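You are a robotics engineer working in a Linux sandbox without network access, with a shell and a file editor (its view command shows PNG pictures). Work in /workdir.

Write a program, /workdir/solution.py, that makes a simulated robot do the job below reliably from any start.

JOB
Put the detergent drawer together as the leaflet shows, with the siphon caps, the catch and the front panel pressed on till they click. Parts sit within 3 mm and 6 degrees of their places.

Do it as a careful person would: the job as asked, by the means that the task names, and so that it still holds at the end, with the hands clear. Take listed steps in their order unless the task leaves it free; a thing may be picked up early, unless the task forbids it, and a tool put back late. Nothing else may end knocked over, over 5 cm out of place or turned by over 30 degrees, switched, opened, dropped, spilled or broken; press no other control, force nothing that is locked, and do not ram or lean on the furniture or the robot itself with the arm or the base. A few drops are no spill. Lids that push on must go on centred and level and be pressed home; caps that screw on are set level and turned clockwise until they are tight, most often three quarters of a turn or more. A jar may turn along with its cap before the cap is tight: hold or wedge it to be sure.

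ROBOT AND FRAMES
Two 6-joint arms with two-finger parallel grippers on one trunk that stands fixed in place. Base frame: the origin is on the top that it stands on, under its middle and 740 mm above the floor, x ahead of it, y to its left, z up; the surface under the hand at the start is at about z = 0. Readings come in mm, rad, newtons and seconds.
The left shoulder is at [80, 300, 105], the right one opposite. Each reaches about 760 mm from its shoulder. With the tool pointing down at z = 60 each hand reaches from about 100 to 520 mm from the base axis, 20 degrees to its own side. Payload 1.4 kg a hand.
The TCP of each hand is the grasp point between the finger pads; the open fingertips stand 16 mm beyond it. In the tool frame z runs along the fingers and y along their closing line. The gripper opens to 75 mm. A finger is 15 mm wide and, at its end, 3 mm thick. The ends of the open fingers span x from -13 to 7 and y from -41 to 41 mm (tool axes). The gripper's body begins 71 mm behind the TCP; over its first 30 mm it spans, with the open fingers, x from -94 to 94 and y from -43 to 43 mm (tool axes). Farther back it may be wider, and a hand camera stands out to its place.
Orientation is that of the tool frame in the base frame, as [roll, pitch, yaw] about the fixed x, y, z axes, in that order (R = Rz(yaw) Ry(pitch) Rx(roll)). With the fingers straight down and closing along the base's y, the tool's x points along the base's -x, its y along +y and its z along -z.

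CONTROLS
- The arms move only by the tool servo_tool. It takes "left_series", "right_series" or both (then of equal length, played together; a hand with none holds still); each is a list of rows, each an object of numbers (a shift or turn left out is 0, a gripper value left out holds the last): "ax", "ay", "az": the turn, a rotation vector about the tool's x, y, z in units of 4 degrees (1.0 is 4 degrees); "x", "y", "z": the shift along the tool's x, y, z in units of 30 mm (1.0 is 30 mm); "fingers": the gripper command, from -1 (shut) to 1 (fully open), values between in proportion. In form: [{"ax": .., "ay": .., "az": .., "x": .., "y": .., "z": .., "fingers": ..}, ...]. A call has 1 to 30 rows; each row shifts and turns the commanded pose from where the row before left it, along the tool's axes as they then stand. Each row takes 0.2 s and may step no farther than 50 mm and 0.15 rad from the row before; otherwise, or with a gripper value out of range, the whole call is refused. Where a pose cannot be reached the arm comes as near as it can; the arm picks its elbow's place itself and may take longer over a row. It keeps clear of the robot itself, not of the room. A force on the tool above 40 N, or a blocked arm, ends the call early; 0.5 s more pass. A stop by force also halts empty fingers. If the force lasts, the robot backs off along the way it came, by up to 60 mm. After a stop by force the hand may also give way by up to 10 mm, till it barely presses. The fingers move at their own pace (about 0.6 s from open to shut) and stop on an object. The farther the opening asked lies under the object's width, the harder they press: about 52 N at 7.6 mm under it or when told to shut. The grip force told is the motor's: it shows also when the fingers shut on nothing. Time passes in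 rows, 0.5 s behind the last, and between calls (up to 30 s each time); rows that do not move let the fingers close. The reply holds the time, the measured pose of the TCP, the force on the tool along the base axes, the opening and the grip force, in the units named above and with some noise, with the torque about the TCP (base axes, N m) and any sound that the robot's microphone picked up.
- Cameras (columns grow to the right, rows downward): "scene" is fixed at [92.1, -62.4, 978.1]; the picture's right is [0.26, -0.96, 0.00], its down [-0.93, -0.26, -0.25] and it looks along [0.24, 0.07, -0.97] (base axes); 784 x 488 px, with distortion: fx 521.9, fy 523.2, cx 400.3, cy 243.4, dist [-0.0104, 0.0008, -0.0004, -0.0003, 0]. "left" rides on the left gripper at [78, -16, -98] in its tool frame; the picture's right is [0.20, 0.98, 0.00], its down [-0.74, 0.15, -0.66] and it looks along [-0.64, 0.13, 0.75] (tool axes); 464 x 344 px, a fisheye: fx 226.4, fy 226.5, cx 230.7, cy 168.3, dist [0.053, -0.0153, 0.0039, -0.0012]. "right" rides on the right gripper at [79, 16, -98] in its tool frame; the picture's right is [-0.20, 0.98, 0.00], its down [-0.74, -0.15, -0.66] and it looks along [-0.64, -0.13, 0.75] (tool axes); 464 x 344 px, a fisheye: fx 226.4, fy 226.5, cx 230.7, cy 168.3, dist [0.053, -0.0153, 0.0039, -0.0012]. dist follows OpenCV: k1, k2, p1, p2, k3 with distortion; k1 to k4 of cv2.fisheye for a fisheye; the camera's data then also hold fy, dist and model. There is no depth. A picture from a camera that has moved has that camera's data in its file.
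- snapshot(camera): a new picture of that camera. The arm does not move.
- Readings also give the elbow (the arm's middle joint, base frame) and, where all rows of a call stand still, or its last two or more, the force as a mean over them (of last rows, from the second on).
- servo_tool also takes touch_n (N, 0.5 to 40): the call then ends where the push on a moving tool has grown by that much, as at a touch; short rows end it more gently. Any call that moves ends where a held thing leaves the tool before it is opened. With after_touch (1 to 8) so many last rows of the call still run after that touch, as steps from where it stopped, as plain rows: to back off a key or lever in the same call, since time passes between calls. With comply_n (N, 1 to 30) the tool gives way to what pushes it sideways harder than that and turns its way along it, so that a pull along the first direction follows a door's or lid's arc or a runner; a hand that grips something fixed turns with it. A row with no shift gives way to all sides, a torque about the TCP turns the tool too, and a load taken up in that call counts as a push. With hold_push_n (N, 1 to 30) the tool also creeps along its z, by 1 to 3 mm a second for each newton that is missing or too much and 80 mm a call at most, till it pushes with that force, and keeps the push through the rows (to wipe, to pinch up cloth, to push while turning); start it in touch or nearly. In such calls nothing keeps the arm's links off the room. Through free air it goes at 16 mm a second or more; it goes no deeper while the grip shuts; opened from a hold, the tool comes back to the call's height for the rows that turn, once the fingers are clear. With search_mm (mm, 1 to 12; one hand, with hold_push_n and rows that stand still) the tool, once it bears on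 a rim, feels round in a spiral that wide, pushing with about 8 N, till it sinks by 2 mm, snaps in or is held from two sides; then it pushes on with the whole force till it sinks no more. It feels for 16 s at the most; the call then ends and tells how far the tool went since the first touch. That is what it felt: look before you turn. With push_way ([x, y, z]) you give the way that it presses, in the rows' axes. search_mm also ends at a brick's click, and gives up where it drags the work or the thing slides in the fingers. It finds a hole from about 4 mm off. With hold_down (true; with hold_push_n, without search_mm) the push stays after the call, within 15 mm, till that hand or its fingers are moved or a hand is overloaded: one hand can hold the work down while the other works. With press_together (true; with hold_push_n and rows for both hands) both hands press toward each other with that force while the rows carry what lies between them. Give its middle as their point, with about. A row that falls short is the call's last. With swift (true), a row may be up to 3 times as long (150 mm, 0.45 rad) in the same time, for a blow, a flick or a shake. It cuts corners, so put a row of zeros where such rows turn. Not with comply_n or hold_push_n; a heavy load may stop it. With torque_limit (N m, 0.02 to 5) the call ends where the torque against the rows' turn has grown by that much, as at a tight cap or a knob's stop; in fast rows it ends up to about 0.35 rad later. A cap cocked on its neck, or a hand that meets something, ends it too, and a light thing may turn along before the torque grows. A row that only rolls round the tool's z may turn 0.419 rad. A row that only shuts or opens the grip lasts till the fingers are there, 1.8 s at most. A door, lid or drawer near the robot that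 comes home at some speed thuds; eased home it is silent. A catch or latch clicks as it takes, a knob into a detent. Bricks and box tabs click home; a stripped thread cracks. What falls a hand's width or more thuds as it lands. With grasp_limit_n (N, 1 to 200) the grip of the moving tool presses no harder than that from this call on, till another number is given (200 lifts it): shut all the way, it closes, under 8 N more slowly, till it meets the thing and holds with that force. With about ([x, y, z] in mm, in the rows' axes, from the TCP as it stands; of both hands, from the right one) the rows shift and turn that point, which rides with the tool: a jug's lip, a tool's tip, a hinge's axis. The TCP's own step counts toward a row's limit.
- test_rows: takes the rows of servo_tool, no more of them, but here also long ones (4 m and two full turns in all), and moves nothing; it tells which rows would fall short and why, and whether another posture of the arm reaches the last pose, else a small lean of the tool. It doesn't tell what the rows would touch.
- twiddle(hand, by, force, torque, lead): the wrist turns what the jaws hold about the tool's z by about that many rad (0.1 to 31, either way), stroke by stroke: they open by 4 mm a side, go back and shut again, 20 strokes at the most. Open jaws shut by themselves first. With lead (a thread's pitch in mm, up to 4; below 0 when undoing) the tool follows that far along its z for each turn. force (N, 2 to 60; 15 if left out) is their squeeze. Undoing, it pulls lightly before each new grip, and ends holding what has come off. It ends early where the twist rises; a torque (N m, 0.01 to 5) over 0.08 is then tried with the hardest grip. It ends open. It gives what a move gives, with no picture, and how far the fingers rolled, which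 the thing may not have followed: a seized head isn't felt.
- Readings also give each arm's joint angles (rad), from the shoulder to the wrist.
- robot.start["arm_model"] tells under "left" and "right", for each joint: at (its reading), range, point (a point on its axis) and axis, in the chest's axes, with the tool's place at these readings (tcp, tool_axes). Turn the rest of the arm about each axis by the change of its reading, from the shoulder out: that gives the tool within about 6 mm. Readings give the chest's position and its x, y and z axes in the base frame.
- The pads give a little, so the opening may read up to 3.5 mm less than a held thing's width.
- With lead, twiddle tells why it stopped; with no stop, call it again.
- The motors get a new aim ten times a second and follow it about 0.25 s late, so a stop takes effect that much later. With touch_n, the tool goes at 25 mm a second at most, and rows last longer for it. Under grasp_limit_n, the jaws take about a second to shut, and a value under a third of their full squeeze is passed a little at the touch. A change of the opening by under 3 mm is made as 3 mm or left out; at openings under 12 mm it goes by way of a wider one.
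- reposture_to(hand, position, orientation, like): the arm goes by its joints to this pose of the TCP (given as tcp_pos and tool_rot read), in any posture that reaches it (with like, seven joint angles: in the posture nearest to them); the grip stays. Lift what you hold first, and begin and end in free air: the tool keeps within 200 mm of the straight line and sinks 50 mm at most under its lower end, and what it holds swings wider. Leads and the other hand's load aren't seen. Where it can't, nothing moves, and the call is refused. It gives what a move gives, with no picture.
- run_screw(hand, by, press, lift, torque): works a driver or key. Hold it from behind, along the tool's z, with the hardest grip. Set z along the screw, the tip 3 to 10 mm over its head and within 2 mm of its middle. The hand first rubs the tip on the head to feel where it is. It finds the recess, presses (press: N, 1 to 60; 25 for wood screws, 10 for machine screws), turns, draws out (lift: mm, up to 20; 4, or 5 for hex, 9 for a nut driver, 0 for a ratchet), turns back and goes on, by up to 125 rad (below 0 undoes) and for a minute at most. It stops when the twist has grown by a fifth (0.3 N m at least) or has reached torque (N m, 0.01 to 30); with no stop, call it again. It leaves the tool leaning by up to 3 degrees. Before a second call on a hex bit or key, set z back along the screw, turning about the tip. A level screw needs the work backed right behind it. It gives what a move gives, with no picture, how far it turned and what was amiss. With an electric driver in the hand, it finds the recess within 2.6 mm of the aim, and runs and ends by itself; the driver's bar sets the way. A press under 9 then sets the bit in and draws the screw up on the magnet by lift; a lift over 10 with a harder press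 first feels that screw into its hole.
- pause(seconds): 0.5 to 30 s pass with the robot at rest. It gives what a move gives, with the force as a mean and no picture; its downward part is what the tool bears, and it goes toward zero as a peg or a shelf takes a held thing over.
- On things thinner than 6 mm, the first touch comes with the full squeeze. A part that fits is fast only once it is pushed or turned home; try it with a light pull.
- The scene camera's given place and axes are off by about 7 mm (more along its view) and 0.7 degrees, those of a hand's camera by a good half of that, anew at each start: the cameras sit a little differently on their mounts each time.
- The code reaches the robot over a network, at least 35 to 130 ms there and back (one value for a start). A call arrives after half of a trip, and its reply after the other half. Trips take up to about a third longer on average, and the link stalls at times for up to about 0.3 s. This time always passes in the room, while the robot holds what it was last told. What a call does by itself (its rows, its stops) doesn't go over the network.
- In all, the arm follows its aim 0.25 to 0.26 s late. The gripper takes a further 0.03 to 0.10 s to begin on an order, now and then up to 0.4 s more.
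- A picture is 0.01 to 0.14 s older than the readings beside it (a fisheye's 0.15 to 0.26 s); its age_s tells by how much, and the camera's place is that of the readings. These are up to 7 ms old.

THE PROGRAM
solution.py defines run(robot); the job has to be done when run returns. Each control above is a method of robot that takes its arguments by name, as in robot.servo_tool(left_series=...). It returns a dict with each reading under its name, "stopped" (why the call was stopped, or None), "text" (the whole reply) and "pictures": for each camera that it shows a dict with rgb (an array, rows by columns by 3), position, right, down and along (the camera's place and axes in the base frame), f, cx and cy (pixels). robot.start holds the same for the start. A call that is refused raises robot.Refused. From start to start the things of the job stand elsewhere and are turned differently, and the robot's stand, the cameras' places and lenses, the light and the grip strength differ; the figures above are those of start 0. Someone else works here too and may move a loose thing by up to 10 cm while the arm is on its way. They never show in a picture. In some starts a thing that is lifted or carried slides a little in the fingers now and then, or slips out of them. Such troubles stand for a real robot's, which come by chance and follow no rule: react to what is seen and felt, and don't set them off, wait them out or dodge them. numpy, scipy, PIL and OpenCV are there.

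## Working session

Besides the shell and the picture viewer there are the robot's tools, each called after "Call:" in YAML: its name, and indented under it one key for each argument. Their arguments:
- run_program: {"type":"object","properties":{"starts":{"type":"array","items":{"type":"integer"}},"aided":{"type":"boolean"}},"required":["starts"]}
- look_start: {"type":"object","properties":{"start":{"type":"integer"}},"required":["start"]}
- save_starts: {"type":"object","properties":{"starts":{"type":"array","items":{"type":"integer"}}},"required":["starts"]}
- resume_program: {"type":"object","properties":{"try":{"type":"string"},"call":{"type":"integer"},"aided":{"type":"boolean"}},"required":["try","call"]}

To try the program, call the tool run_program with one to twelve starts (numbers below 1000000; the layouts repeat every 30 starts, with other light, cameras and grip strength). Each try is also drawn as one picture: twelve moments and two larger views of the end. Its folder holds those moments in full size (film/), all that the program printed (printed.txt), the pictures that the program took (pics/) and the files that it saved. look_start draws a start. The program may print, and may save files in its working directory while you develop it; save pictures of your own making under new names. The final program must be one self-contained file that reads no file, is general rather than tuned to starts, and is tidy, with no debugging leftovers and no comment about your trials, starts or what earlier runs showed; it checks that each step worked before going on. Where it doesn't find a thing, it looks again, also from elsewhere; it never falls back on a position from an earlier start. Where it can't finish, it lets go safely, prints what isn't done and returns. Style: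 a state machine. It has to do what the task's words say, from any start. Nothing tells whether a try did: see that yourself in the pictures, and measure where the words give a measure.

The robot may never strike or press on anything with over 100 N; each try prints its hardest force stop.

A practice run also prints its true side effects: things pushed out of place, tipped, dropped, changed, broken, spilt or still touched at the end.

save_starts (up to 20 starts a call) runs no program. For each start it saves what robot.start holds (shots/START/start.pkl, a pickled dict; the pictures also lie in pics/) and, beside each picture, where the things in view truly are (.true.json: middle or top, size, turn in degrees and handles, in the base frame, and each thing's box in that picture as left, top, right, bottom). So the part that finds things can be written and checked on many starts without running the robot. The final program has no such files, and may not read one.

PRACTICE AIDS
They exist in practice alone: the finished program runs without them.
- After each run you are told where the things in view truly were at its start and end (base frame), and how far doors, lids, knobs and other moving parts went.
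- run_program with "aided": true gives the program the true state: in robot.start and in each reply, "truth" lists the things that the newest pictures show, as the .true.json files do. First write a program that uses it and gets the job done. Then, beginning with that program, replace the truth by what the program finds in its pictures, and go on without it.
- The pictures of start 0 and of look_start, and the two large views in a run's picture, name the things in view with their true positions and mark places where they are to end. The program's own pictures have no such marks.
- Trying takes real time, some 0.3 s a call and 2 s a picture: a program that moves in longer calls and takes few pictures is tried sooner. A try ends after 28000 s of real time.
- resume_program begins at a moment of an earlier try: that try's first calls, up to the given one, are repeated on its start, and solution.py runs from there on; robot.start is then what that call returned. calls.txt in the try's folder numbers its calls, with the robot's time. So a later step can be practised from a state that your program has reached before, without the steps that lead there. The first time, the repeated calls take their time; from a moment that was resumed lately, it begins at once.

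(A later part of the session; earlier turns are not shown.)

```bash
cd /workdir && cat src/g_plan.py
```

```text
# ---------------------------------------------------------------- planning

TALLEST = 72.0
FIXTURES = Shape([drum(0, 58, 40, 58), drum(0, 32, 900, 32)]
                 + [s for y in (-300, 300) for s in (box(10, 110, y - 50, y + 50, 0, 140), box(20, 100, y - 105, y + 105, 0, 12))], 500)
AROUND_LEAFLET = Shape([Solid([(x, y, z) for x in (-222, 222) for y, z in ((-8, 0), (136, 272), (150, 272), (200, 0))])], 500)
ANY_LEAFLET = Shape([Solid([(x, y, z) for y in (-560, 520) for x, z in ((440, 0), (580, 270), (820, 270), (820, 0))])], 500)


class Room:
    """Height map of all that stands on the table, and the place that the other arm takes."""

    CORNER, SIZE = np.array([-260, -920]), np.array([1200, 1840])

    def __init__(self, world, without=None):
        self.world, self.maps = world, {}
        self.heights = np.zeros(self.SIZE, np.uint16)
        shapes = [(FIXTURES, np.eye(4))] + [(ANY_LEAFLET, np.eye(4))] * (not world.things["leaflet"].known)
        shapes += [(AROUND_LEAFLET if t.kind is LEAFLET else t.kind.shape, t.world()) for t in world.known(without) if not t.held()]
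        for shape, T in shapes:
            for solid in shape.solids:
                self.add(solid, T)

    def add(self, solid, T):
        corners = apply(T, solid.corners)[:, :2] - self.CORNER
        low, high = (np.clip(c, 0, self.SIZE).astype(int) for c in (corners.min(0) - 1, corners.max(0) + 2))
        x, y = (np.arange(low[k], high[k], dtype=np.float32) + self.CORNER[k] + 0.5 for k in range(2))
        top, bottom = np.full((len(x), len(y)), 999, np.float32), np.full((len(x), len(y)), -99, np.float32)
        for a, b, c, d in (solid.planes @ inv(T)).astype(np.float32):
            level = (0.3 - d - a * x[:, None] - b * y) / (c if abs(c) > 1e-4 else 1e-4)
            top, bottom = (np.minimum(top, level), bottom) if c > -1e-4 else (top, np.maximum(bottom, level))
        patch = self.heights[low[0]:high[0], low[1]:high[1]]
        patch[:] = np.maximum(patch, np.where(top > bottom, top, 0).clip(0, 999))

    def gap(self, points, radius, floor=0):
        """For each set of points, its least height above all that is within the radius."""
        cell = 1 if radius < 8 else 4
        if radius not in self.maps:
            heights = self.heights if cell == 1 else cv2.dilate(self.heights, np.ones((4, 4), np.uint8), anchor=(0, 0))[::4, ::4]
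            size = 2 * (radius // cell) + 1
            self.maps[radius] = cv2.dilate(heights, cv2.getStructuringElement(cv2.MORPH_ELLIPSE, (size, size)))
        index = np.clip((points[..., :2] - self.CORNER) // cell, 0, self.SIZE // cell - 1).astype(int)
        return (points[..., 2] - np.maximum(self.maps[radius][index[..., 0], index[..., 1]], floor)).min(-1)

    def near_gap(self, arm, q, width, load=None):
        """Above zero where postures leave the few mm that slow and watched moves need."""
        T = arm.tool_at(q)
        gaps = [self.gap(apply_each(T, tip_points(width)), 2) - 1.8, self.gap(apply_each(T, body_points(arm.hand, width)), 8) - 6,
                self.gap(arm_balls(arm.hand, q + arm.error())[..., 3:, :], 48) - BALL - 4]
        return np.min(gaps + ([] if load is None else [self.gap(apply_each(T, load), 2) - 1]), axis=0)

    def far_gap(self, arm, q, width, load=None):
        """Above zero where postures leave room for brisk moves, even if loose things have been shifted."""
        points = np.vstack([tip_points(width)[::4], body_points(arm.hand, width)] + ([] if load is None else [load]))
        return np.minimum(self.gap(apply_each(arm.tool_at(q), points), 20, TALLEST) - 14,
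                          self.gap(arm_balls(arm.hand, q + arm.error())[..., 3:, :], 60, TALLEST) - BALL - 14)

    def clear_of_robot(self, arm, q, margin=40):
        """Whether postures keep the hand off its own arm, and the arm off the other one."""
        hand, balls = self.cloud(arm, q)
        clear = np.linalg.norm(hand[:, ::3, None] - balls[:, None, :9], axis=-1).min((1, 2)) > BALL + 12
        other = self.world.other(arm)
        for points, radius in zip(self.cloud(other, other.q[None]), (5, BALL)):
            tree = cKDTree(points[0])
            clear &= np.minimum(tree.query(hand[:, ::3])[0].min(1), tree.query(balls)[0].min(1) - BALL) > radius + margin
        return clear

    def cloud(self, arm, q):
        points = [tip_points(OPEN)[::12], body_points(arm.hand, OPEN)] + [p for p in [self.world.load(arm)] if p is not None]
        return apply_each(arm.tool_at(q), np.vstack(points)), arm_balls(arm.hand, q + arm.error())


@functools.lru_cache(None)
def grasps(kind):
    """The ways to grip a kind of thing: tool poses in its frame, widths, and what speaks against each."""
    pad = np.array([(x, 0, z) for x, z in grid(np.arange(-19.5, 6, 1.5), np.arange(-7.25, 16, 1.5)) if x > -19 + 0.85 * z])
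    found = []
    for axis, width, points, handicap in kind.pinches:
        closing = np.eye(3)[axis]
        hand = np.vstack([tip_points(round(width + 2)), body_points("left", round(width + 2)), body_points("right", 0)[-30:]])
        for point, side, angle in grid(points, (1, -1) if len(kind.turns) == 1 else (1,), range(0, 360, 15)):
            along = about(closing, angle) @ -EZ
            R = np.array([np.cross(side * closing, along), side * closing, along]).T
            G = pose(R, point - R @ PAD)
            touched = [pad[kind.shape.distance(apply(G, pad + s * (width / 2 - 1.2) * EY)) < 0] for s in (-1, 1)]
            area = min(len(t) for t in touched) * 1.5 ** 2
            if area > 25 and kind.shape.distance(apply(G, hand)).min() > 0.5:
                aside = np.linalg.norm((apply(G, np.vstack(touched).mean(0)) - kind.shape.middle)[:2] * (1 - closing[:2]))
                found.append((G, round(width), handicap + 80 / min(area, 250) + 0.05 * min(aside, 40)))
    return tuple(np.array(column) for column in zip(*found))


class Station:
    """A place where an arm takes or leaves a thing, coming straight down by the stroke."""

    def __init__(self, arm, grasp, width, cost, place, stroke):
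        self.arm, self.grasp, self.width, self.place, self.stroke, self.cost = arm, grasp, width, place, stroke, cost


def station_costs(room, arm, tools, widths, strokes):
    """What speaks against each tool pose as the lower end of a stroke; endless if it can't be done."""
    cost = np.full(len(tools), np.inf)
    i = np.flatnonzero(tools[:, 2, 2] < -0.15)
    low = arm.joints_for(tools[i])
    high = arm.joints_for(tools[i] + np.multiply.outer(strokes[i], pose(None, EZ) - np.eye(4)))
    slack = np.minimum(leeway(low), leeway(high))
    reached = (slack > 0.04) & (np.abs(high - low).max(1) < 1)
    i, low, slack = i[reached], low[reached], slack[reached]
    for width in np.unique(widths[i]):
        k = np.flatnonzero(widths[i] == width)
        k = k[room.near_gap(arm, low[k], width + 8) > 0]
        T = tools[i[k]]
        tips = [room.gap(apply_each(T, tip_points(w)), r) for w, r in ((width + 8, 2), (min(width + 14, OPEN), 4))]
        body = room.gap(apply_each(T, body_points(arm.hand, width + 8)), 16)
        view = T[:, 2, :3] @ arm.camera.pose[:3, 2]
        cost[i[k]] = (2 * (1 + T[:, 2, 2]) + (1 + view) + 25 * np.maximum(0.25 - slack[k], 0) ** 2 * 2 + 2 * np.maximum(0.9 - low[k, 2], 0)
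                      + 0.3 * np.clip(4.5 - tips[0], 0, 3) + 0.1 * np.clip(3 - tips[1], 0, 5) + 0.08 * np.clip(16 - body, 0, 10))
    return cost


def over_turns(room, arm, kind, places, chosen, stroke=None):
    """For places and chosen grasps: the least cost among the thing's turns, the pose that has it, and the strokes."""
    poses, widths, _ = (column[chosen] for column in grasps(kind))
    turned = np.asarray(places)[:, None] @ np.array(kind.turns)
    tools = turned[:, None] @ poses[None, :, None]
    top = apply_each(turned[:, 0], kind.shape.hull.corners)[..., 2].max(-1)[:, None, None]
    lowest = apply_each(tools, FINGER_END[:2])[..., 2].min(-1)
    lowest = np.minimum(lowest - top, room.gap(apply_each(tools, tip_points(30)[::16]), 12))
    strokes = np.maximum(9 - lowest, 20) if stroke is None else np.full(tools.shape[:3], stroke)
    widths = np.broadcast_to(widths[:, None], tools.shape[:3])
    costs = station_costs(room, arm, tools.reshape(-1, 4, 4), widths.ravel(), strokes.ravel()).reshape(tools.shape[:3])
    best = costs.argmin(2)
    return costs.min(2), turned[np.arange(len(turned))[:, None], best], np.take_along_axis(strokes, best[..., None], 2)[..., 0]


def off_the_table(kind, rest):
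    """Zero for the grasps that leave the gripper above the table when a thing rests like this, else endless."""
    poses, widths, _ = grasps(kind)
    tools = (rest @ np.array(kind.turns))[None] @ poses[:, None]
    lowest = np.minimum(apply_each(tools, tip_points(8))[..., 2].min(-1) - 2, apply_each(tools, body_points("left", 8))[..., 2].min(-1) - 6)
    return np.where(((lowest > 0) & (tools[..., 2, 2] < -0.3)).any(1), 0, np.inf)


def best_of_each_way(costs, poses):
    """The cheapest grasp of each direction."""
    order = np.argsort(costs)[:np.isfinite(costs).sum()]
    return order[np.unique(poses[order, :3, :3].round(2).reshape(-1, 9) + 0.0, axis=0, return_index=True)[1]]


def free_places(room, thing, rest, home, rng):
    """Some poses in which a thing can be set down well apart from all others, with the detours to them."""
    kind = thing.kind
    period = 360 // len(kind.turns) if rest[2, 2] > 0.9 else 360
    turned = np.array([pose(about(EZ, yaw)) @ rest for yaw in range(0, period, 15)])
    places = np.vstack([pose(None, (x, y, 0)) @ turned for x, y in grid(range(180, 461, 40), range(-520, 521, 40))])
    places = places[room.gap(apply_each(places, kind.surface), 32) > -0.5]
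    detours = sum(np.linalg.norm(places[:, :2, 3] - end[:2], axis=1) for end in (thing.middle(), home[:3, 3]))
    near = np.argsort(detours + 800 * rng.random(len(places)))[:40 if period == 15 else 200]
    return places[near], detours[near]


def plan_move(world, thing, home, stroke, rng, doubt):
    """A station to take a thing at, one to leave it at, and whether that is its home or a place for a new grip.

    Doubt shakes the costs, so that another try goes another way.
    """
    kind, around, without = thing.kind, Room(world), Room(world, thing)
    poses, widths, flaws = grasps(kind)
    everyone = np.arange(len(poses))
    flaws = flaws + doubt * rng.random(len(flaws))
    takes = [over_turns(around, arm, kind, [thing.world()], everyone, stroke if thing.parent else None) for arm in world.arms]
    fits = [over_turns(without, arm, kind, [home], everyone, stroke) for arm in world.arms]
    take, fit = (np.array([result[0][0] for result in results]) for results in (takes, fits))
    onward, stop = 1.5 * (fit + flaws), np.full(take.shape, -1)
    if (take + onward).min() > 7 and kind is not GATE:
        now = max(kind.rests, key=lambda rest: abs(rest[2, :3] @ thing.world()[2, :3]))
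        rests = [kind.rests[0]] + [now] * (now is not kind.rests[0])
        places, detours = (np.concatenate(c) for c in zip(*[free_places(without, thing, rest, home, rng) for rest in rests]))
        bare = [off_the_table(kind, rest) for rest in rests]
        roles = [*take, *(take + bare[0]), *(fit + bare[0]), bare[0] + bare[-1]]
        chosen = np.unique(np.concatenate([best_of_each_way(role + flaws, poses) for role in roles]))
        leaves = [over_turns(without, arm, kind, places, chosen) for arm in world.arms]
        between = np.array([result[0] for result in leaves])
        for _ in range(2):
            from_place = (between + onward[:, None, chosen]).min((0, 2)) + 2 + detours / 1000
            via = between + flaws[chosen] + from_place[:, None]
            stop[:, chosen] = np.where(via.min(1) < onward[:, chosen], via.argmin(1), stop[:, chosen])
            onward[:, chosen] = np.minimum(via.min(1), onward[:, chosen])
    a, k = np.unravel_index((take + onward).argmin(), take.shape)
    if not np.isfinite(take[a, k] + onward[a, k]):
        return None
    last = stop[a, k] < 0
    ends = [(takes[a], (0, k)), (fits[a], (0, k)) if last else (leaves[a], (stop[a, k], np.searchsorted(chosen, k)))]
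    return [Station(world.arms[a], poses[k], widths[k], *(column[i] for column in result)) for result, i in ends] + [last]


def raised(q, angle):
    return q - angle * np.eye(6)[1]


def ladder(room, arm, T, width):
    """Postures that lead up from a tool pose, straight as far as the arm can, until there is room for brisk moves."""
    steps, straight = [arm.joints_for(T)], True
    for height in (4, *range(12, 150, 12)):
        q = arm.joints_for(shifted(T, height * EZ))
        straight = straight and leeway(q) > 0.03
        steps.append(q if straight else raised(steps[-1], 0.03))
        if room.far_gap(arm, steps[-1], width, room.world.load(arm)) > 0:
            break
    return steps


def route(room, arm, goal, width, rng):
    """Joint angles that lead from the arm's posture to the goal, or None."""
    load, start = room.world.load(arm), arm.q
    ends = arm.tool_at(np.array([start, goal]))[:, :3, 3]
    allowed = min(room.near_gap(arm, np.array([start, goal]), width, load).min() - 1, 0)

    def free(a, b):
        q = np.linspace(a, b, int(np.abs(b - a) @ [25, 25, 20, 14, 10, 7]) + 3)[1:]
        close = np.linalg.norm(arm.tool_at(q)[:, None, :2, 3] - ends[:, :2], axis=2).min(1) < 35
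        gaps = np.where(close, room.near_gap(arm, q, width, load) - allowed, room.far_gap(arm, q, width, load))
        return (gaps > 0).all() and room.clear_of_robot(arm, q, 40 * (not close.all())).all()

    lifts = [[raised(end, a) for a in (0, 0.1, 0.2, 0.35, 0.55) if leeway(raised(end, a)) > 0.02] for end in (start, goal)]
    ups, downs = ([q for q in lifted if free(end, q)] or [end] for lifted, end in zip(lifts, (start, goal)))
    for a, b in sorted(grid(ups, downs), key=lambda pair: -pair[0][1] - pair[1][1]):
        if free(a, b):
            return [a, b, goal]
    a, b = ups[-1], downs[-1]
    for i in range(60):
        share = rng.uniform(0.2, 1, 6) * [0, 1, 1, 1, 1, 0.5]
        first, second = (np.clip(q + share * (PARKED - q) + rng.normal(size=6) * i / 200, LOWEST + 0.1, HIGHEST - 0.1) for q in (a, b))
        if free(a, first) and free(first, second) and free(second, b):
            return [a, first, second, b, goal]
    return None


def viewpoints(room, arm, points, distances, rng, judge):
    """Postures from which an arm's camera sees these points, the best first; judge rates the ways of looking."""
    count, target = 5000, points.mean(0)
    rays = unit(rng.normal(size=(count, 3)))
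    rays[:, 2] = -np.abs(rays[:, 2])
    distance = rng.uniform(*distances, count)
    across = unit(np.cross(rays, rng.normal(size=(count, 3))))
    aside = Rotation.from_euler("xy", np.c_[rng.uniform(-26, -16, count), rng.uniform(-22, 22, count)], degrees=True)
    cameras = np.tile(np.eye(4), (count, 1, 1))
    cameras[:, :3, :3] = np.stack([across, np.cross(rays, across), rays], -1) @ aside.as_matrix()
    cameras[:, :3, 3] = target - rays * distance[:, None]
    q = arm.joints_for(cameras @ inv(arm.camera.pose))
    costs = judge(rays) + distance / 200 + 0.1 * np.abs(q - arm.q).max(1)
    i = np.flatnonzero(leeway(q) > 0.15)
    i = i[room.far_gap(arm, q[i], OPEN) > 0]
    i = i[np.argsort(costs[i])][:150]
    i = i[room.clear_of_robot(arm, q[i], 70)][:30]
    screens = room.world.other(arm).screens(3) + [(t.kind.shape, t.world(), -0.3) for t in room.world.known()]
    for k in i:
        hidden = np.any([shape.hides(apply(inv(T), cameras[k, :3, 3]), apply(inv(T), points), margin)
                         for shape, T, margin in screens], axis=0)
        costs[k] += 5 * hidden.mean()
    return [(costs[k], q[k]) for k in i[np.argsort(costs[i])][:4]]
```

```bash
cd /workdir && cat src/h_job.py; cat dev/fake.py dev/trace.py dev/guard.py dev/build.sh dev/truthw.py
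```

```text
# ---------------------------------------------------------------- the job

class Step:
    """A part, what it goes into, its place there, and how high above that it begins to engage."""

    def __init__(self, part, host, home, entry, clicks=False):
        self.part, self.host, self.home, self.entry, self.clicks = part, host, pose(None, home), entry, clicks


STEPS = [Step("panel", "drawer", (0, -121, 0), 46, True),
         Step("catch", "drawer", (36.45, 92.2, 30), 16, True),
         Step("gate", "drawer", (-29.5, 65.3, FLOOR), 43),
         Step("basket", "drawer", (-29.5, -76.5, FLOOR), 43),
         Step("bleach cup", "drawer", (36.5, 26.7, FLOOR), 43),
         Step("softener cup", "drawer", (36.5, -61.5, FLOOR), 43),
         Step("first cap", "bleach cup", (0, 0, 3), 43, True),
         Step("second cap", "softener cup", (0, 0, 3), 43, True)]

OVER_OWN_SIDE = np.array([-0.70, -0.25, 1.95, 1.2, 0.7, 1.8])
OVER_MIDDLE = np.array([0.63, 0, 1.4, 1.3, 1.32, 1.45])
ASIDE = PARKED - 0.6 * np.eye(6)[0]
HOVER = 3.5
TRIES = 10


class Job:
    """The state machine: each state is a method that returns the next one."""

    def __init__(self, robot):
        self.world, self.rng = World(robot), np.random.default_rng(0)
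        self.steps, self.undone = list(STEPS), []
        self.step = self.part = self.host = self.arm = None
        self.tries = self.failures = 0

    def run(self):
        state = self.survey
        while state:
            try:
                state = state()
            except Halted as reason:
                print("halted:", reason)
                self.failures += 1
                state = self.recover if self.failures < 3 * TRIES else None
        for name in self.undone + [step.part for step in self.steps]:
            print("not done:", name)

    # -- moves that the states share

    def go(self, arm, goal, width=None):
        """Takes an arm to a posture, over all that is in the way."""
        if not arm.aim_known:
            arm.reset_aim()
        path = route(Room(self.world), arm, goal, OPEN if self.world.load(arm) is None else round(arm.width), self.rng)
        if path is None:
            raise Halted("no way for the %s arm" % arm.hand)
        arm.follow(path, width)

    def park(self, arm):
        if np.abs(arm.q - ASIDE).max() > 0.1:
            self.go(arm, ASIDE, 0)

    def rise(self, arm):
        arm.follow(ladder(Room(self.world), arm, arm.tool.world(), round(arm.width))[1:])

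    def view(self, arms, points, distances=(200, 300), judge=lambda rays: rays[:, 2]):
        """Brings the camera of one of these arms to see the points; returns that arm, or None."""
        room = Room(self.world)
        views = [(cost, q, arm) for arm in arms for cost, q in viewpoints(room, arm, points, distances, self.rng, judge)]
        for _, q, arm in sorted(views, key=lambda view: view[0]):
            path = route(room, arm, q, OPEN, self.rng)
            if path is not None:
                arm.follow(path, 0)
                return arm

    def around(self, point):
        return [t for t in self.world.things.values() if t is self.part or np.linalg.norm((t.middle() - point)[:2]) < 150 + t.kind.shape.radius]

    def come_down(self, goal, height, watched, tolerance, helper=None):
        """Brings the tool to this height over its goal, looking and correcting; tells whether that came close enough."""
        arm = self.arm
        run_up = arm.run_up(shifted(goal(), height * EZ))
        for _ in range(6):
            arm.approach(arm.joints_for(shifted(goal(), height * EZ)), run_up)
            for camera in (arm, helper) if helper else (arm,):
                self.world.look(camera, watched)
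            self.miss = self.off_goal(goal(), height)
            if self.miss < tolerance:
                return True
        return self.miss < 2 * tolerance

    def off_goal(self, goal, height):
        """How far the fingertips, or the foot of what they hold, are from being straight over their goal."""
        corners = self.part.kind.shape.hull.corners
        points = apply(self.part.pose, corners[corners[:, 2] < 1]) if self.part.held() else tip_points(20)[::8]
        gaps = apply(self.arm.tool.world(), points) - apply(goal, points) - height * EZ
        return np.linalg.norm(gaps * [1, 1, 0.3], axis=1).max()

    def sink(self, distance, step):
        """Lowers the tool in a straight line; returns how far it went."""
        arm, start = self.arm, self.arm.tool.world()
        path = np.array([arm.joints_for(shifted(start, -d * EZ)) for d in np.linspace(0, distance, int(distance / step) + 2)[1:]])
        arm.play(path + arm.aim - arm.q if arm.way.any() else path)
        return start[2, 3] - arm.tool.world()[2, 3]

    def height_over(self, goal):
        return apply(self.arm.tool.world(), PAD)[2] - apply(goal, PAD)[2]

    def holds(self):
        return self.leave.width - 5 < self.arm.width < self.leave.width + 3

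    def place(self):
        """Where the part is to be left."""
        return self.host.world() @ self.seat if self.final else self.leave.place

    def tool_at_place(self):
        return self.place() @ inv(self.part.pose)

    # -- the states

    def survey(self):
        """Looks over the table from both hands and from above."""
        world = self.world
        for arm in world.arms:
            arm.follow([raised(arm.q, arm.q[1] + 0.25), OVER_OWN_SIDE], 0)
        for camera in (None, *world.arms):
            world.look(camera)
        for arm in world.arms:
            arm.follow([OVER_MIDDLE])
            world.look(arm)
            arm.follow([ASIDE])
        world.look()
        return self.search

    def search(self):
        """Looks from elsewhere for what is missing."""
        world = self.world
        wanted = [self.part] if self.part else list(world.things.values())
        spots = np.array(grid((160, 420), (-450, -150, 150, 450), [20])) + self.rng.normal(size=(8, 3)) * [30, 30, 0]
        if self.part:
            spots = np.vstack([self.part.middle() * [1, 1, 0] + 20 * EZ] * 2 + [spots])
            spots = spots[np.argsort(np.linalg.norm(spots - spots[0], axis=1))]
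        for spot in spots:
            if all(thing.known for thing in wanted):
                break
            arm = self.view(world.arms, spot[None], (300, 400))
            if arm:
                world.look(arm)
                self.park(arm)
            world.look()
        return self.plan if self.part else self.next_step

    def next_step(self):
        if not self.steps:
            return self.finish
        self.step, self.tries = self.steps[0], 0
        self.part, self.host = self.world.things[self.step.part], self.world.things[self.step.host]
        return self.plan if self.host.known and (self.host.fitted or self.host is self.world.drawer) else self.give_up

    def give_up(self):
        self.undone.append(self.steps.pop(0).part)
        return self.next_step

    def plan(self):
        """Chooses the arm and the grip, and whether the part has to be set down for a new grip."""
        self.tries += 1
        if self.tries > TRIES:
            return self.give_up
        if not self.part.known:
            return self.search
        stroke = self.step.entry + HOVER + 8
        plan = plan_move(self.world, self.part, self.host.world() @ self.step.home, stroke, self.rng, 0.3 * max(self.tries - 3, 0))
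        if plan is None:
            return self.inspect
        self.take, self.leave, self.final = plan
        self.arm, self.seat = self.take.arm, inv(self.host.world()) @ self.leave.place
        self.grasp = inv(self.part.world()) @ self.take.place @ self.take.grasp
        return self.reach

    def inspect(self):
        """Has a closer look at the part."""
        arm = self.view(self.world.arms, apply(self.part.world(), self.part.kind.surface))
        self.world.look(arm)
        return self.plan

    def reach(self):
        """Goes over the part and makes sure that it is still there."""
        world, arm, part = self.world, self.arm, self.part
        self.park(world.other(arm))
        before = part.world()
        self.go(arm, ladder(Room(world), arm, before @ self.grasp, OPEN)[-1], OPEN)
        world.look(arm, self.around(part.middle()))
        if not world.seen(part):
            return self.inspect if part.known else self.search
        if apart(part.kind, before, part.world()) > 12:
            return self.plan
        return self.grip

    def grip(self):
        """Comes down round the part, shuts the fingers and lifts it."""
        world, arm, part, room = self.world, self.arm, self.part, Room(self.world)

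        def goal():
            return part.world() @ self.grasp

        width = self.opening(room, goal(), self.take.width)
        if width is None:
            return self.plan
        above = ladder(room, arm, shifted(goal(), (self.take.stroke + 6) * EZ), width)
        arm.follow(above[::-2] + above[:1], width)
        if not self.come_down(goal, self.take.stroke, [part], 1.2):
            self.rise(arm)
            return self.plan
        self.sink(self.height_over(goal()) - 0.5, 5)
        world.look(arm, [part])
        if self.height_over(goal()) > 0.8:
            self.sink(self.height_over(goal()), 1)
        arm.fingers(max(self.take.width - 8, 0))
        part.pinch(arm, self.grasp)
        if not self.holds():
            return self.recover
        self.rise(arm)
        return self.carry

    def opening(self, room, tool, width):
        """The widest useful opening that fits at a tool pose."""
        q = self.arm.joints_for(tool)
        gaps = {min(width + more, OPEN): room.near_gap(self.arm, q, min(width + more, OPEN)) for more in (20, 14, 10, 7)}
        return next((w for w, gap in gaps.items() if gap > min(max(gaps.values()) - 0.1, 0) and gap > -2), None)

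    def carry(self):
        """Takes the part over its place."""
        world, arm, part = self.world, self.arm, self.part
        world.look(arm, [part])
        if not self.holds():
            return self.recover
        self.go(arm, ladder(Room(world), arm, self.tool_at_place(), round(arm.width))[-1])
        part.unsettle(0.5, 1)
        world.look(arm, self.around(self.place()[:3, 3]))
        if not self.holds():
            return self.recover
        return self.align if self.final else self.set_down

    def set_down(self):
        """Stands the part on the table."""
        arm = self.arm
        above = ladder(Room(self.world), arm, shifted(self.tool_at_place(), 22 * EZ), round(arm.width))
        arm.follow(above[::-2] + above[:1])
        self.come_down(self.tool_at_place, 10, [self.part], 1.5)
        self.sink(self.height_over(self.tool_at_place()) + 1.5, 2)
        return self.release

    def align(self):
        """Brings the part just over its seat, watched by both hands' cameras."""
        world, arm, part = self.world, self.arm, self.part
        height = self.step.entry + HOVER
        above = ladder(Room(world), arm, shifted(self.tool_at_place(), (height + 12) * EZ), round(arm.width))
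        arm.follow(above[::-2] + above[:1])
        own = unit((part.middle() - arm.camera.world()[:3, 3]) * [1, 1, 0])
        self.helper = self.view([world.other(arm)], apply(part.world(), part.kind.surface), (200, 330),
                                lambda rays: 2 * (rays @ own) ** 2 + 2 * (rays[:, 2] + 0.6) ** 2)
        self.come_down(self.tool_at_place, height, [part, self.host], 0.45, self.helper)
        return self.insert

    def insert(self):
        """Lowers the part into its seat."""
        depth = self.height_over(self.tool_at_place()) - self.step.entry + 7
        went = self.sink(depth, 1.5)
        self.world.drawer.unsettle(0.5, 0.3)
        if went < depth - 3.5:
            self.tries += 1
            self.rise(self.arm)
            return self.align if self.tries < TRIES else self.release
        self.sink(self.height_over(self.tool_at_place()) + 2, 3)
        return self.press if self.step.clicks else self.release

    def press(self):
        """Pushes the part straight down until it clicks."""
        arm = self.arm
        arm.heard, rest, tool = "", arm.aim, arm.tool.world()
        point, down = apply(self.part.pose, self.part.kind.shape.middle), -tool[2, :3]
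        sunk = arm.joints_for(shifted(tool, -EZ)) - arm.q
        force = 0
        for more in (8, 16, 23, 29, 34):
            arm.play([rest + f / 10 * sunk + arm.bending(point, f * down) for f in np.linspace(force, more, 4)[1:]])
            force = more
            if "click" in arm.heard:
                break
        arm.play([rest + arm.bending(point, f * down) for f in np.linspace(force, 0, 4)[1:]])
        return self.release

    def release(self):
        """Lets go and draws the hand up."""
        world, arm, part = self.world, self.arm, self.part
        if self.final:
            world.drawer.unsettle(1, 0.5)
            world.look(arm, [part])
            part.move_to(self.host)
            part.unsettle(0.7, 1)
            part.fitted = True
        else:
            part.lay(levelled(part.kind, part.world(), max(part.kind.rests, key=lambda r: r[2, :3] @ part.world()[2, :3])), 3, 4)
        arm.fingers(self.opening(Room(world), arm.tool.world(), self.leave.width) or self.leave.width + 8)
        self.rise(arm)
        world.drawer.unsettle(0.5, 0.3)
        world.look(arm, [part])
        return self.check if self.final else self.plan

    def check(self):
        """Sees whether the part sits where it belongs."""
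        world, part = self.world, self.part
        if self.helper:
            world.look(self.helper, [part])
        self.error = offset(inv(self.seat) @ part.pose)
        self.steps.pop(0)
        return self.next_step

    def recover(self):
        """After a halt or a lost grip: lets go, gets clear and finds out how things stand."""
        world = self.world
        for arm in world.arms:
            if self.part and self.part.parent is arm.tool:
                self.part.move_to(None)
                self.part.known = False
                arm.fingers(min(self.leave.width + 12, OPEN))
            self.rise(arm)
        return self.search

    def finish(self):
        for arm in self.world.arms:
            self.park(arm)
        self.world.look()


def run(robot):
    Job(robot).run()
"kinematic stand-in with perfect sight, to test the logic on whole layouts"
from truthw import *
import re
class Fake:
    class Refused(Exception): pass
    def __init__(s,n):
        s.start=start(n); s.r=dict(s.start); s.rows=s.calls=s.pics=0
        s.T={h:pose(Rotation.from_euler('xyz',s.r[h+'_tool_rot']).as_matrix(),s.r[h+'_tcp_pos']) for h in HANDS}; s.q={h:inverse(h,s.T[h]) for h in HANDS}
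    def put(s,h):
        T=forward(h,s.q[h]); s.r[h+'_tcp_pos']=T[:3,3].tolist(); s.r[h+'_tool_rot']=Rotation.from_matrix(T[:3,:3]).as_euler('xyz').tolist()
    def servo_tool(s,**k):
        s.r=dict(s.r,stopped=None,text='sound: click'); s.calls+=1
        for h in HANDS:
            for r in k.get(h+'_series',[]):
                v=np.array([r.get(a,0) for a in('x','y','z','ax','ay','az')])*np.r_[[30]*3,[4*DEG]*3]; assert np.linalg.norm(v[:3])<50 and np.linalg.norm(v[3:])<.15
                s.T[h]=s.T[h]@nudge(v); s.rows+=1; a=inverse(h,s.T[h]); assert leeway(a)>-.01,a
                s.q[h]=np.clip(s.q[h],a+SAG-PLAY,a+SAG+PLAY)
                if 'fingers' in r:
                    w=(r['fingers']+1)*37.6; J=s.job
                    s.r[h+'_gripper_width']=max(w,J.take.width-1) if s.state=='grip' and J.arm.hand==h else w
            s.put(h)
        return s.r
def look(W,arm=None,only=None):
    W.looks+=1; W.robot.pics+=1
    for t in W.known(): t.look=W.looks
World.look=look
def simulate(n,verbose=False):
    f=Fake(n); J=Job(f); f.job=J; W=J.world; L=layout(n)
    if 'leaflet' not in L: L['leaflet']=pose(about(EZ,-90),[560,-300,0])
    for name,T in L.items():
        if name=='gate': W.gate.known=True
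        else: W.things[name].lay(T,1,1)
    state=J.survey; out=[]; t=time.time()
    for i in range(400):
        if not state: break
        f.state=state.__name__
        if verbose: print(f.state,J.part and J.part.name,f.rows)
        if f.state in('inspect','search','recover','give_up') and J.part: out.append(f.state+':'+J.part.name)
        try: state=state()
        except Halted as e: out.append('HALT %s %s %s'%(f.state,J.part and J.part.name,e)); break
        if f.state=='align' and not J.helper: out.append('nohelper:'+J.part.name)
    print(n,'rows',f.rows,'calls',f.calls,'pics',f.pics,'sim %.0f'%(f.rows*.2+f.calls*.6),'cpu %.0f'%(time.time()-t),*out,flush=True)
if __name__=='__main__':
    for n in eval(sys.argv[1]): simulate(n,len(sys.argv)>2)


# ---- development only: tracing
import pickle as _pk, time as _tm, os as _os
_os.makedirs('ov', exist_ok=True)
_LOG = open('log.pkl', 'wb'); _FULL = open('trace.txt', 'w'); _N = [0, 0.0, _tm.process_time()]
np.set_printoptions(linewidth=200, suppress=True, precision=2)
def say(*a, loud=False):
    line = '[%d %.0fs] ' % (_N[0], _N[1]) + ' '.join(str(x) for x in a); _FULL.write(line + '\n'); _FULL.flush()
    if loud: print(line)
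def six(v): return np.r_[v[:3], v[3:] / DEG].round(2)
class _Logged:
    def __init__(s, robot): s._r = robot; s.start, s.Refused = robot.start, robot.Refused; _pk.dump(('start', {}, robot.start), _LOG)
    def __getattr__(s, name):
        def call(**k):
            r = getattr(s._r, name)(**k); _N[0] += 1; _N[1] = r.get('time_s', _N[1]); _pk.dump((name, k, r), _LOG); _LOG.flush()
            if name != 'snapshot':
                extra = [l for l in r['text'].splitlines() if not l.startswith(('time_s', 'left', 'right', 'chest'))]
                h = k.get('hand') or ('left' if 'left_series' in k else 'right')
                say('   ', name[:5], h[0], len(k.get(h + '_series', [])), 'rows', r[h + '_tcp_pos'], 'F', r[h + '_contact_force'], 'w', r[h + '_gripper_width'], r[h + '_finger_force'], r['stopped'] or '', *extra)
            return r
        return call
def _overlay(W, z=2):
    v = W.view; im = cv2.resize(v.rgb[:, :, ::-1], None, fx=z, fy=z, interpolation=cv2.INTER_CUBIC); back = inv(W.camera.world())
    for t in W.known():
        if W.seen(t) or t in _tried:
            try: o = Outline(v, t.kind.shape, t.kind.colour, back @ t.world(), t.world()[2, :3], [(a, back @ b, c) for a, b, c in W.screens(t, t.world())])
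            except Exception: continue
            for u in o.uv: cv2.circle(im, tuple(int(a) for a in ((u + .5) * z - .5) * 16), 10, (0, 255, 0) if W.seen(t) else (0, 0, 255), -1, cv2.LINE_AA, 4)
    im = im[::-1, ::-1].copy() if v.fisheye else im
    cv2.putText(im, '%d' % _N[0], (5, 25), 0, 0.9, (0, 255, 255), 2); return im
_tried, _notes = [], []
def _wrap(cls, name, after):
    inner = getattr(cls, name)
    def outer(self, *a, **k):
        r = inner(self, *a, **k); after(self, r, *a, **k); return r
    outer.__name__ = name; setattr(cls, name, outer)
def _looked(W, r, arm=None, only=None):
    say('  look', arm.hand if arm else 'scene', ' '.join(_notes), ' '.join('%s:MISS(%.2f)' % (t.name, t.score) for t in set(_tried) if not W.seen(t)), '| unknown:', *[t.name for t in W.things.values() if not t.known])
    if OVERLAYS: cv2.imwrite('ov/%04d.jpg' % _N[0], _overlay(W))
    del _tried[:], _notes[:]
OVERLAYS = globals().get('OVERLAYS', False)
_wrap(World, 'look', _looked)
_wrap(World, 'follow', lambda W, r, t: r or _tried.append(t))
_wrap(World, 'fuse', lambda W, r, s, f, c, sh: _notes.append('%s:%.2f/%.0f%%/x%.0f' % (getattr(f, 'name', 'fingers').split()[0], s.score, 100 * s.seen, W.surprise)))
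def _off(J, r, goal, height):
    T = J.arm.tool.world(); g = shifted(goal, height * EZ); pt = apply(J.part.pose, [0, 0, 0]) if J.part.held() else PAD
    sl = J.part.within(J.host)[1] if J.part.held() else J.arm.tool.within(J.part)[1]
    say('  off %.2f' % r, (apply(T, pt) - apply(g, pt)).round(2), (turn_of(T[:3, :3] @ g[:3, :3].T) / DEG).round(2), 'sd', six(np.sqrt(np.diag(sl @ J.world.belief.cov @ sl.T))), 'lead', (J.arm.lead * 1000).round(), 'inhand', six(offset(J.part.pose @ J.grasp)) if J.part.held() else '')
_wrap(Job, 'off_goal', _off)
_wrap(Job, 'sink', lambda J, r, d, s: say('  sink %.1f went %.1f' % (d, r), 'vs seat', six(offset(inv(J.place()) @ J.part.world())) if J.part.held() else ''))
def _state(name):
    inner = getattr(Job, name)
    def outer(J):
        say(name, J.part.name if J.part else '', 'cpu %.0f' % (_tm.process_time() - _N[2]), loud=name in ('recover', 'search', 'inspect', 'give_up', 'finish'))
        r = inner(J)
        if name == 'plan' and r.__name__ == 'reach':
            tl = lambda st: '%+d' % round(np.degrees(np.arccos(-(st.place @ st.grasp)[2, 2])) * np.sign((st.place @ st.grasp)[2, 0] + 1e-9))
            say('plan', J.part.name, J.arm.hand, 'w', J.take.width, 'pad', apply(J.take.grasp, PAD).round(), tl(J.take), tl(J.leave), J.part.middle().round(), 'final' if J.final else J.leave.place[:3, 3].round(), loud=True)
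        if name == 'check': say('checked', J.part.name, 'tries', J.tries, six(offset(inv(J.seat) @ J.part.pose)), J.arm.heard[:60], loud=True)
        return r
    outer.__name__ = name; setattr(Job, name, outer)
for _n, _f in list(vars(Job).items()):
    if callable(_f) and _f.__code__.co_argcount == 1 and _n not in ('run', 'holds', 'place', 'tool_at_place') and _f.__name__ == _n and _f.__code__.co_name != 'outer' and _f.__code__.co_firstlineno >= Job.survey.__code__.co_firstlineno * (Job.survey.__code__.co_name != 'outer'): _state(_n)
_plain_run = run
def run(robot): _plain_run(_Logged(robot))


# ---- development only: watchdog
import faulthandler as _fh, time as _time, sys as _sys
_inner_run = run
class _Guarded:
    def __init__(s, robot, limit):
        s._r, s._end = robot, _time.time() + limit
        s.start, s.Refused = robot.start, robot.Refused
    def __getattr__(s, name):
        def call(**k):
            if _time.time() > s._end: raise SystemExit('watchdog: whole run too long')
            _fh.dump_traceback_later(400, exit=True, file=_sys.__stderr__)
            r = getattr(s._r, name)(**k)
            _fh.dump_traceback_later(150, exit=True, file=_sys.__stderr__)
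            return r
        return call
def run(robot):
    _fh.dump_traceback_later(150, exit=True, file=_sys.__stderr__)
    try: _inner_run(_Guarded(robot, globals().get('LIMIT', 600)))
    finally: _fh.cancel_dump_traceback_later()
#!/bin/bash
# build.sh [extra python lines]: development build
cd /workdir; cat src/*.py > solution.py; echo -e "\n$1\n" >> solution.py; cat dev/trace.py dev/guard.py >> solution.py; python3 -m py_compile solution.py
"a World filled from the true poses of a layout"
from lib import *
from cam import truth,start
def true_pose(kind,x):
    if kind is LEAFLET: R=about(EZ,x['yaw']); return pose(R,np.r_[x['centre'][:2],0]-R@[0,96,0])
    if kind is GATE: R=about(EZ,x['yaw']); return pose(R,np.r_[x['centre'][:2],6])
    rest=kind.rests[1 if x['tilt']>45 else 0]
    return pose(about(EZ,x['yaw']),np.r_[x['centre'][:2],0])@rest
def layout(s):
    TR=truth(s); out={}
    for n,kind in {"drawer": DRAWER, "leaflet": LEAFLET, "panel": PANEL, "softener cup": SOFTENER, "bleach cup": BLEACH,"basket": BASKET, "catch": CATCH, "gate": GATE, "first cap": CAP, "second cap": CAP}.items():
        c=[x for x in TR if x['name']==NAMES.get(n,n)]
        if n=='second cap': c=c[1:]
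        if c: out[n]=true_pose(kind,c[0])
    if 'gate' in out: out['stand']=shifted(out['gate'],[0,0,-6])
    return out
def make(s):
    class R: start=globals()['start'](s)
    W=World(R())
    for n,T in layout(s).items():
        if n=='gate': W.gate.known=True
        else: W.things[n].lay(T,1,1)
    return W
```

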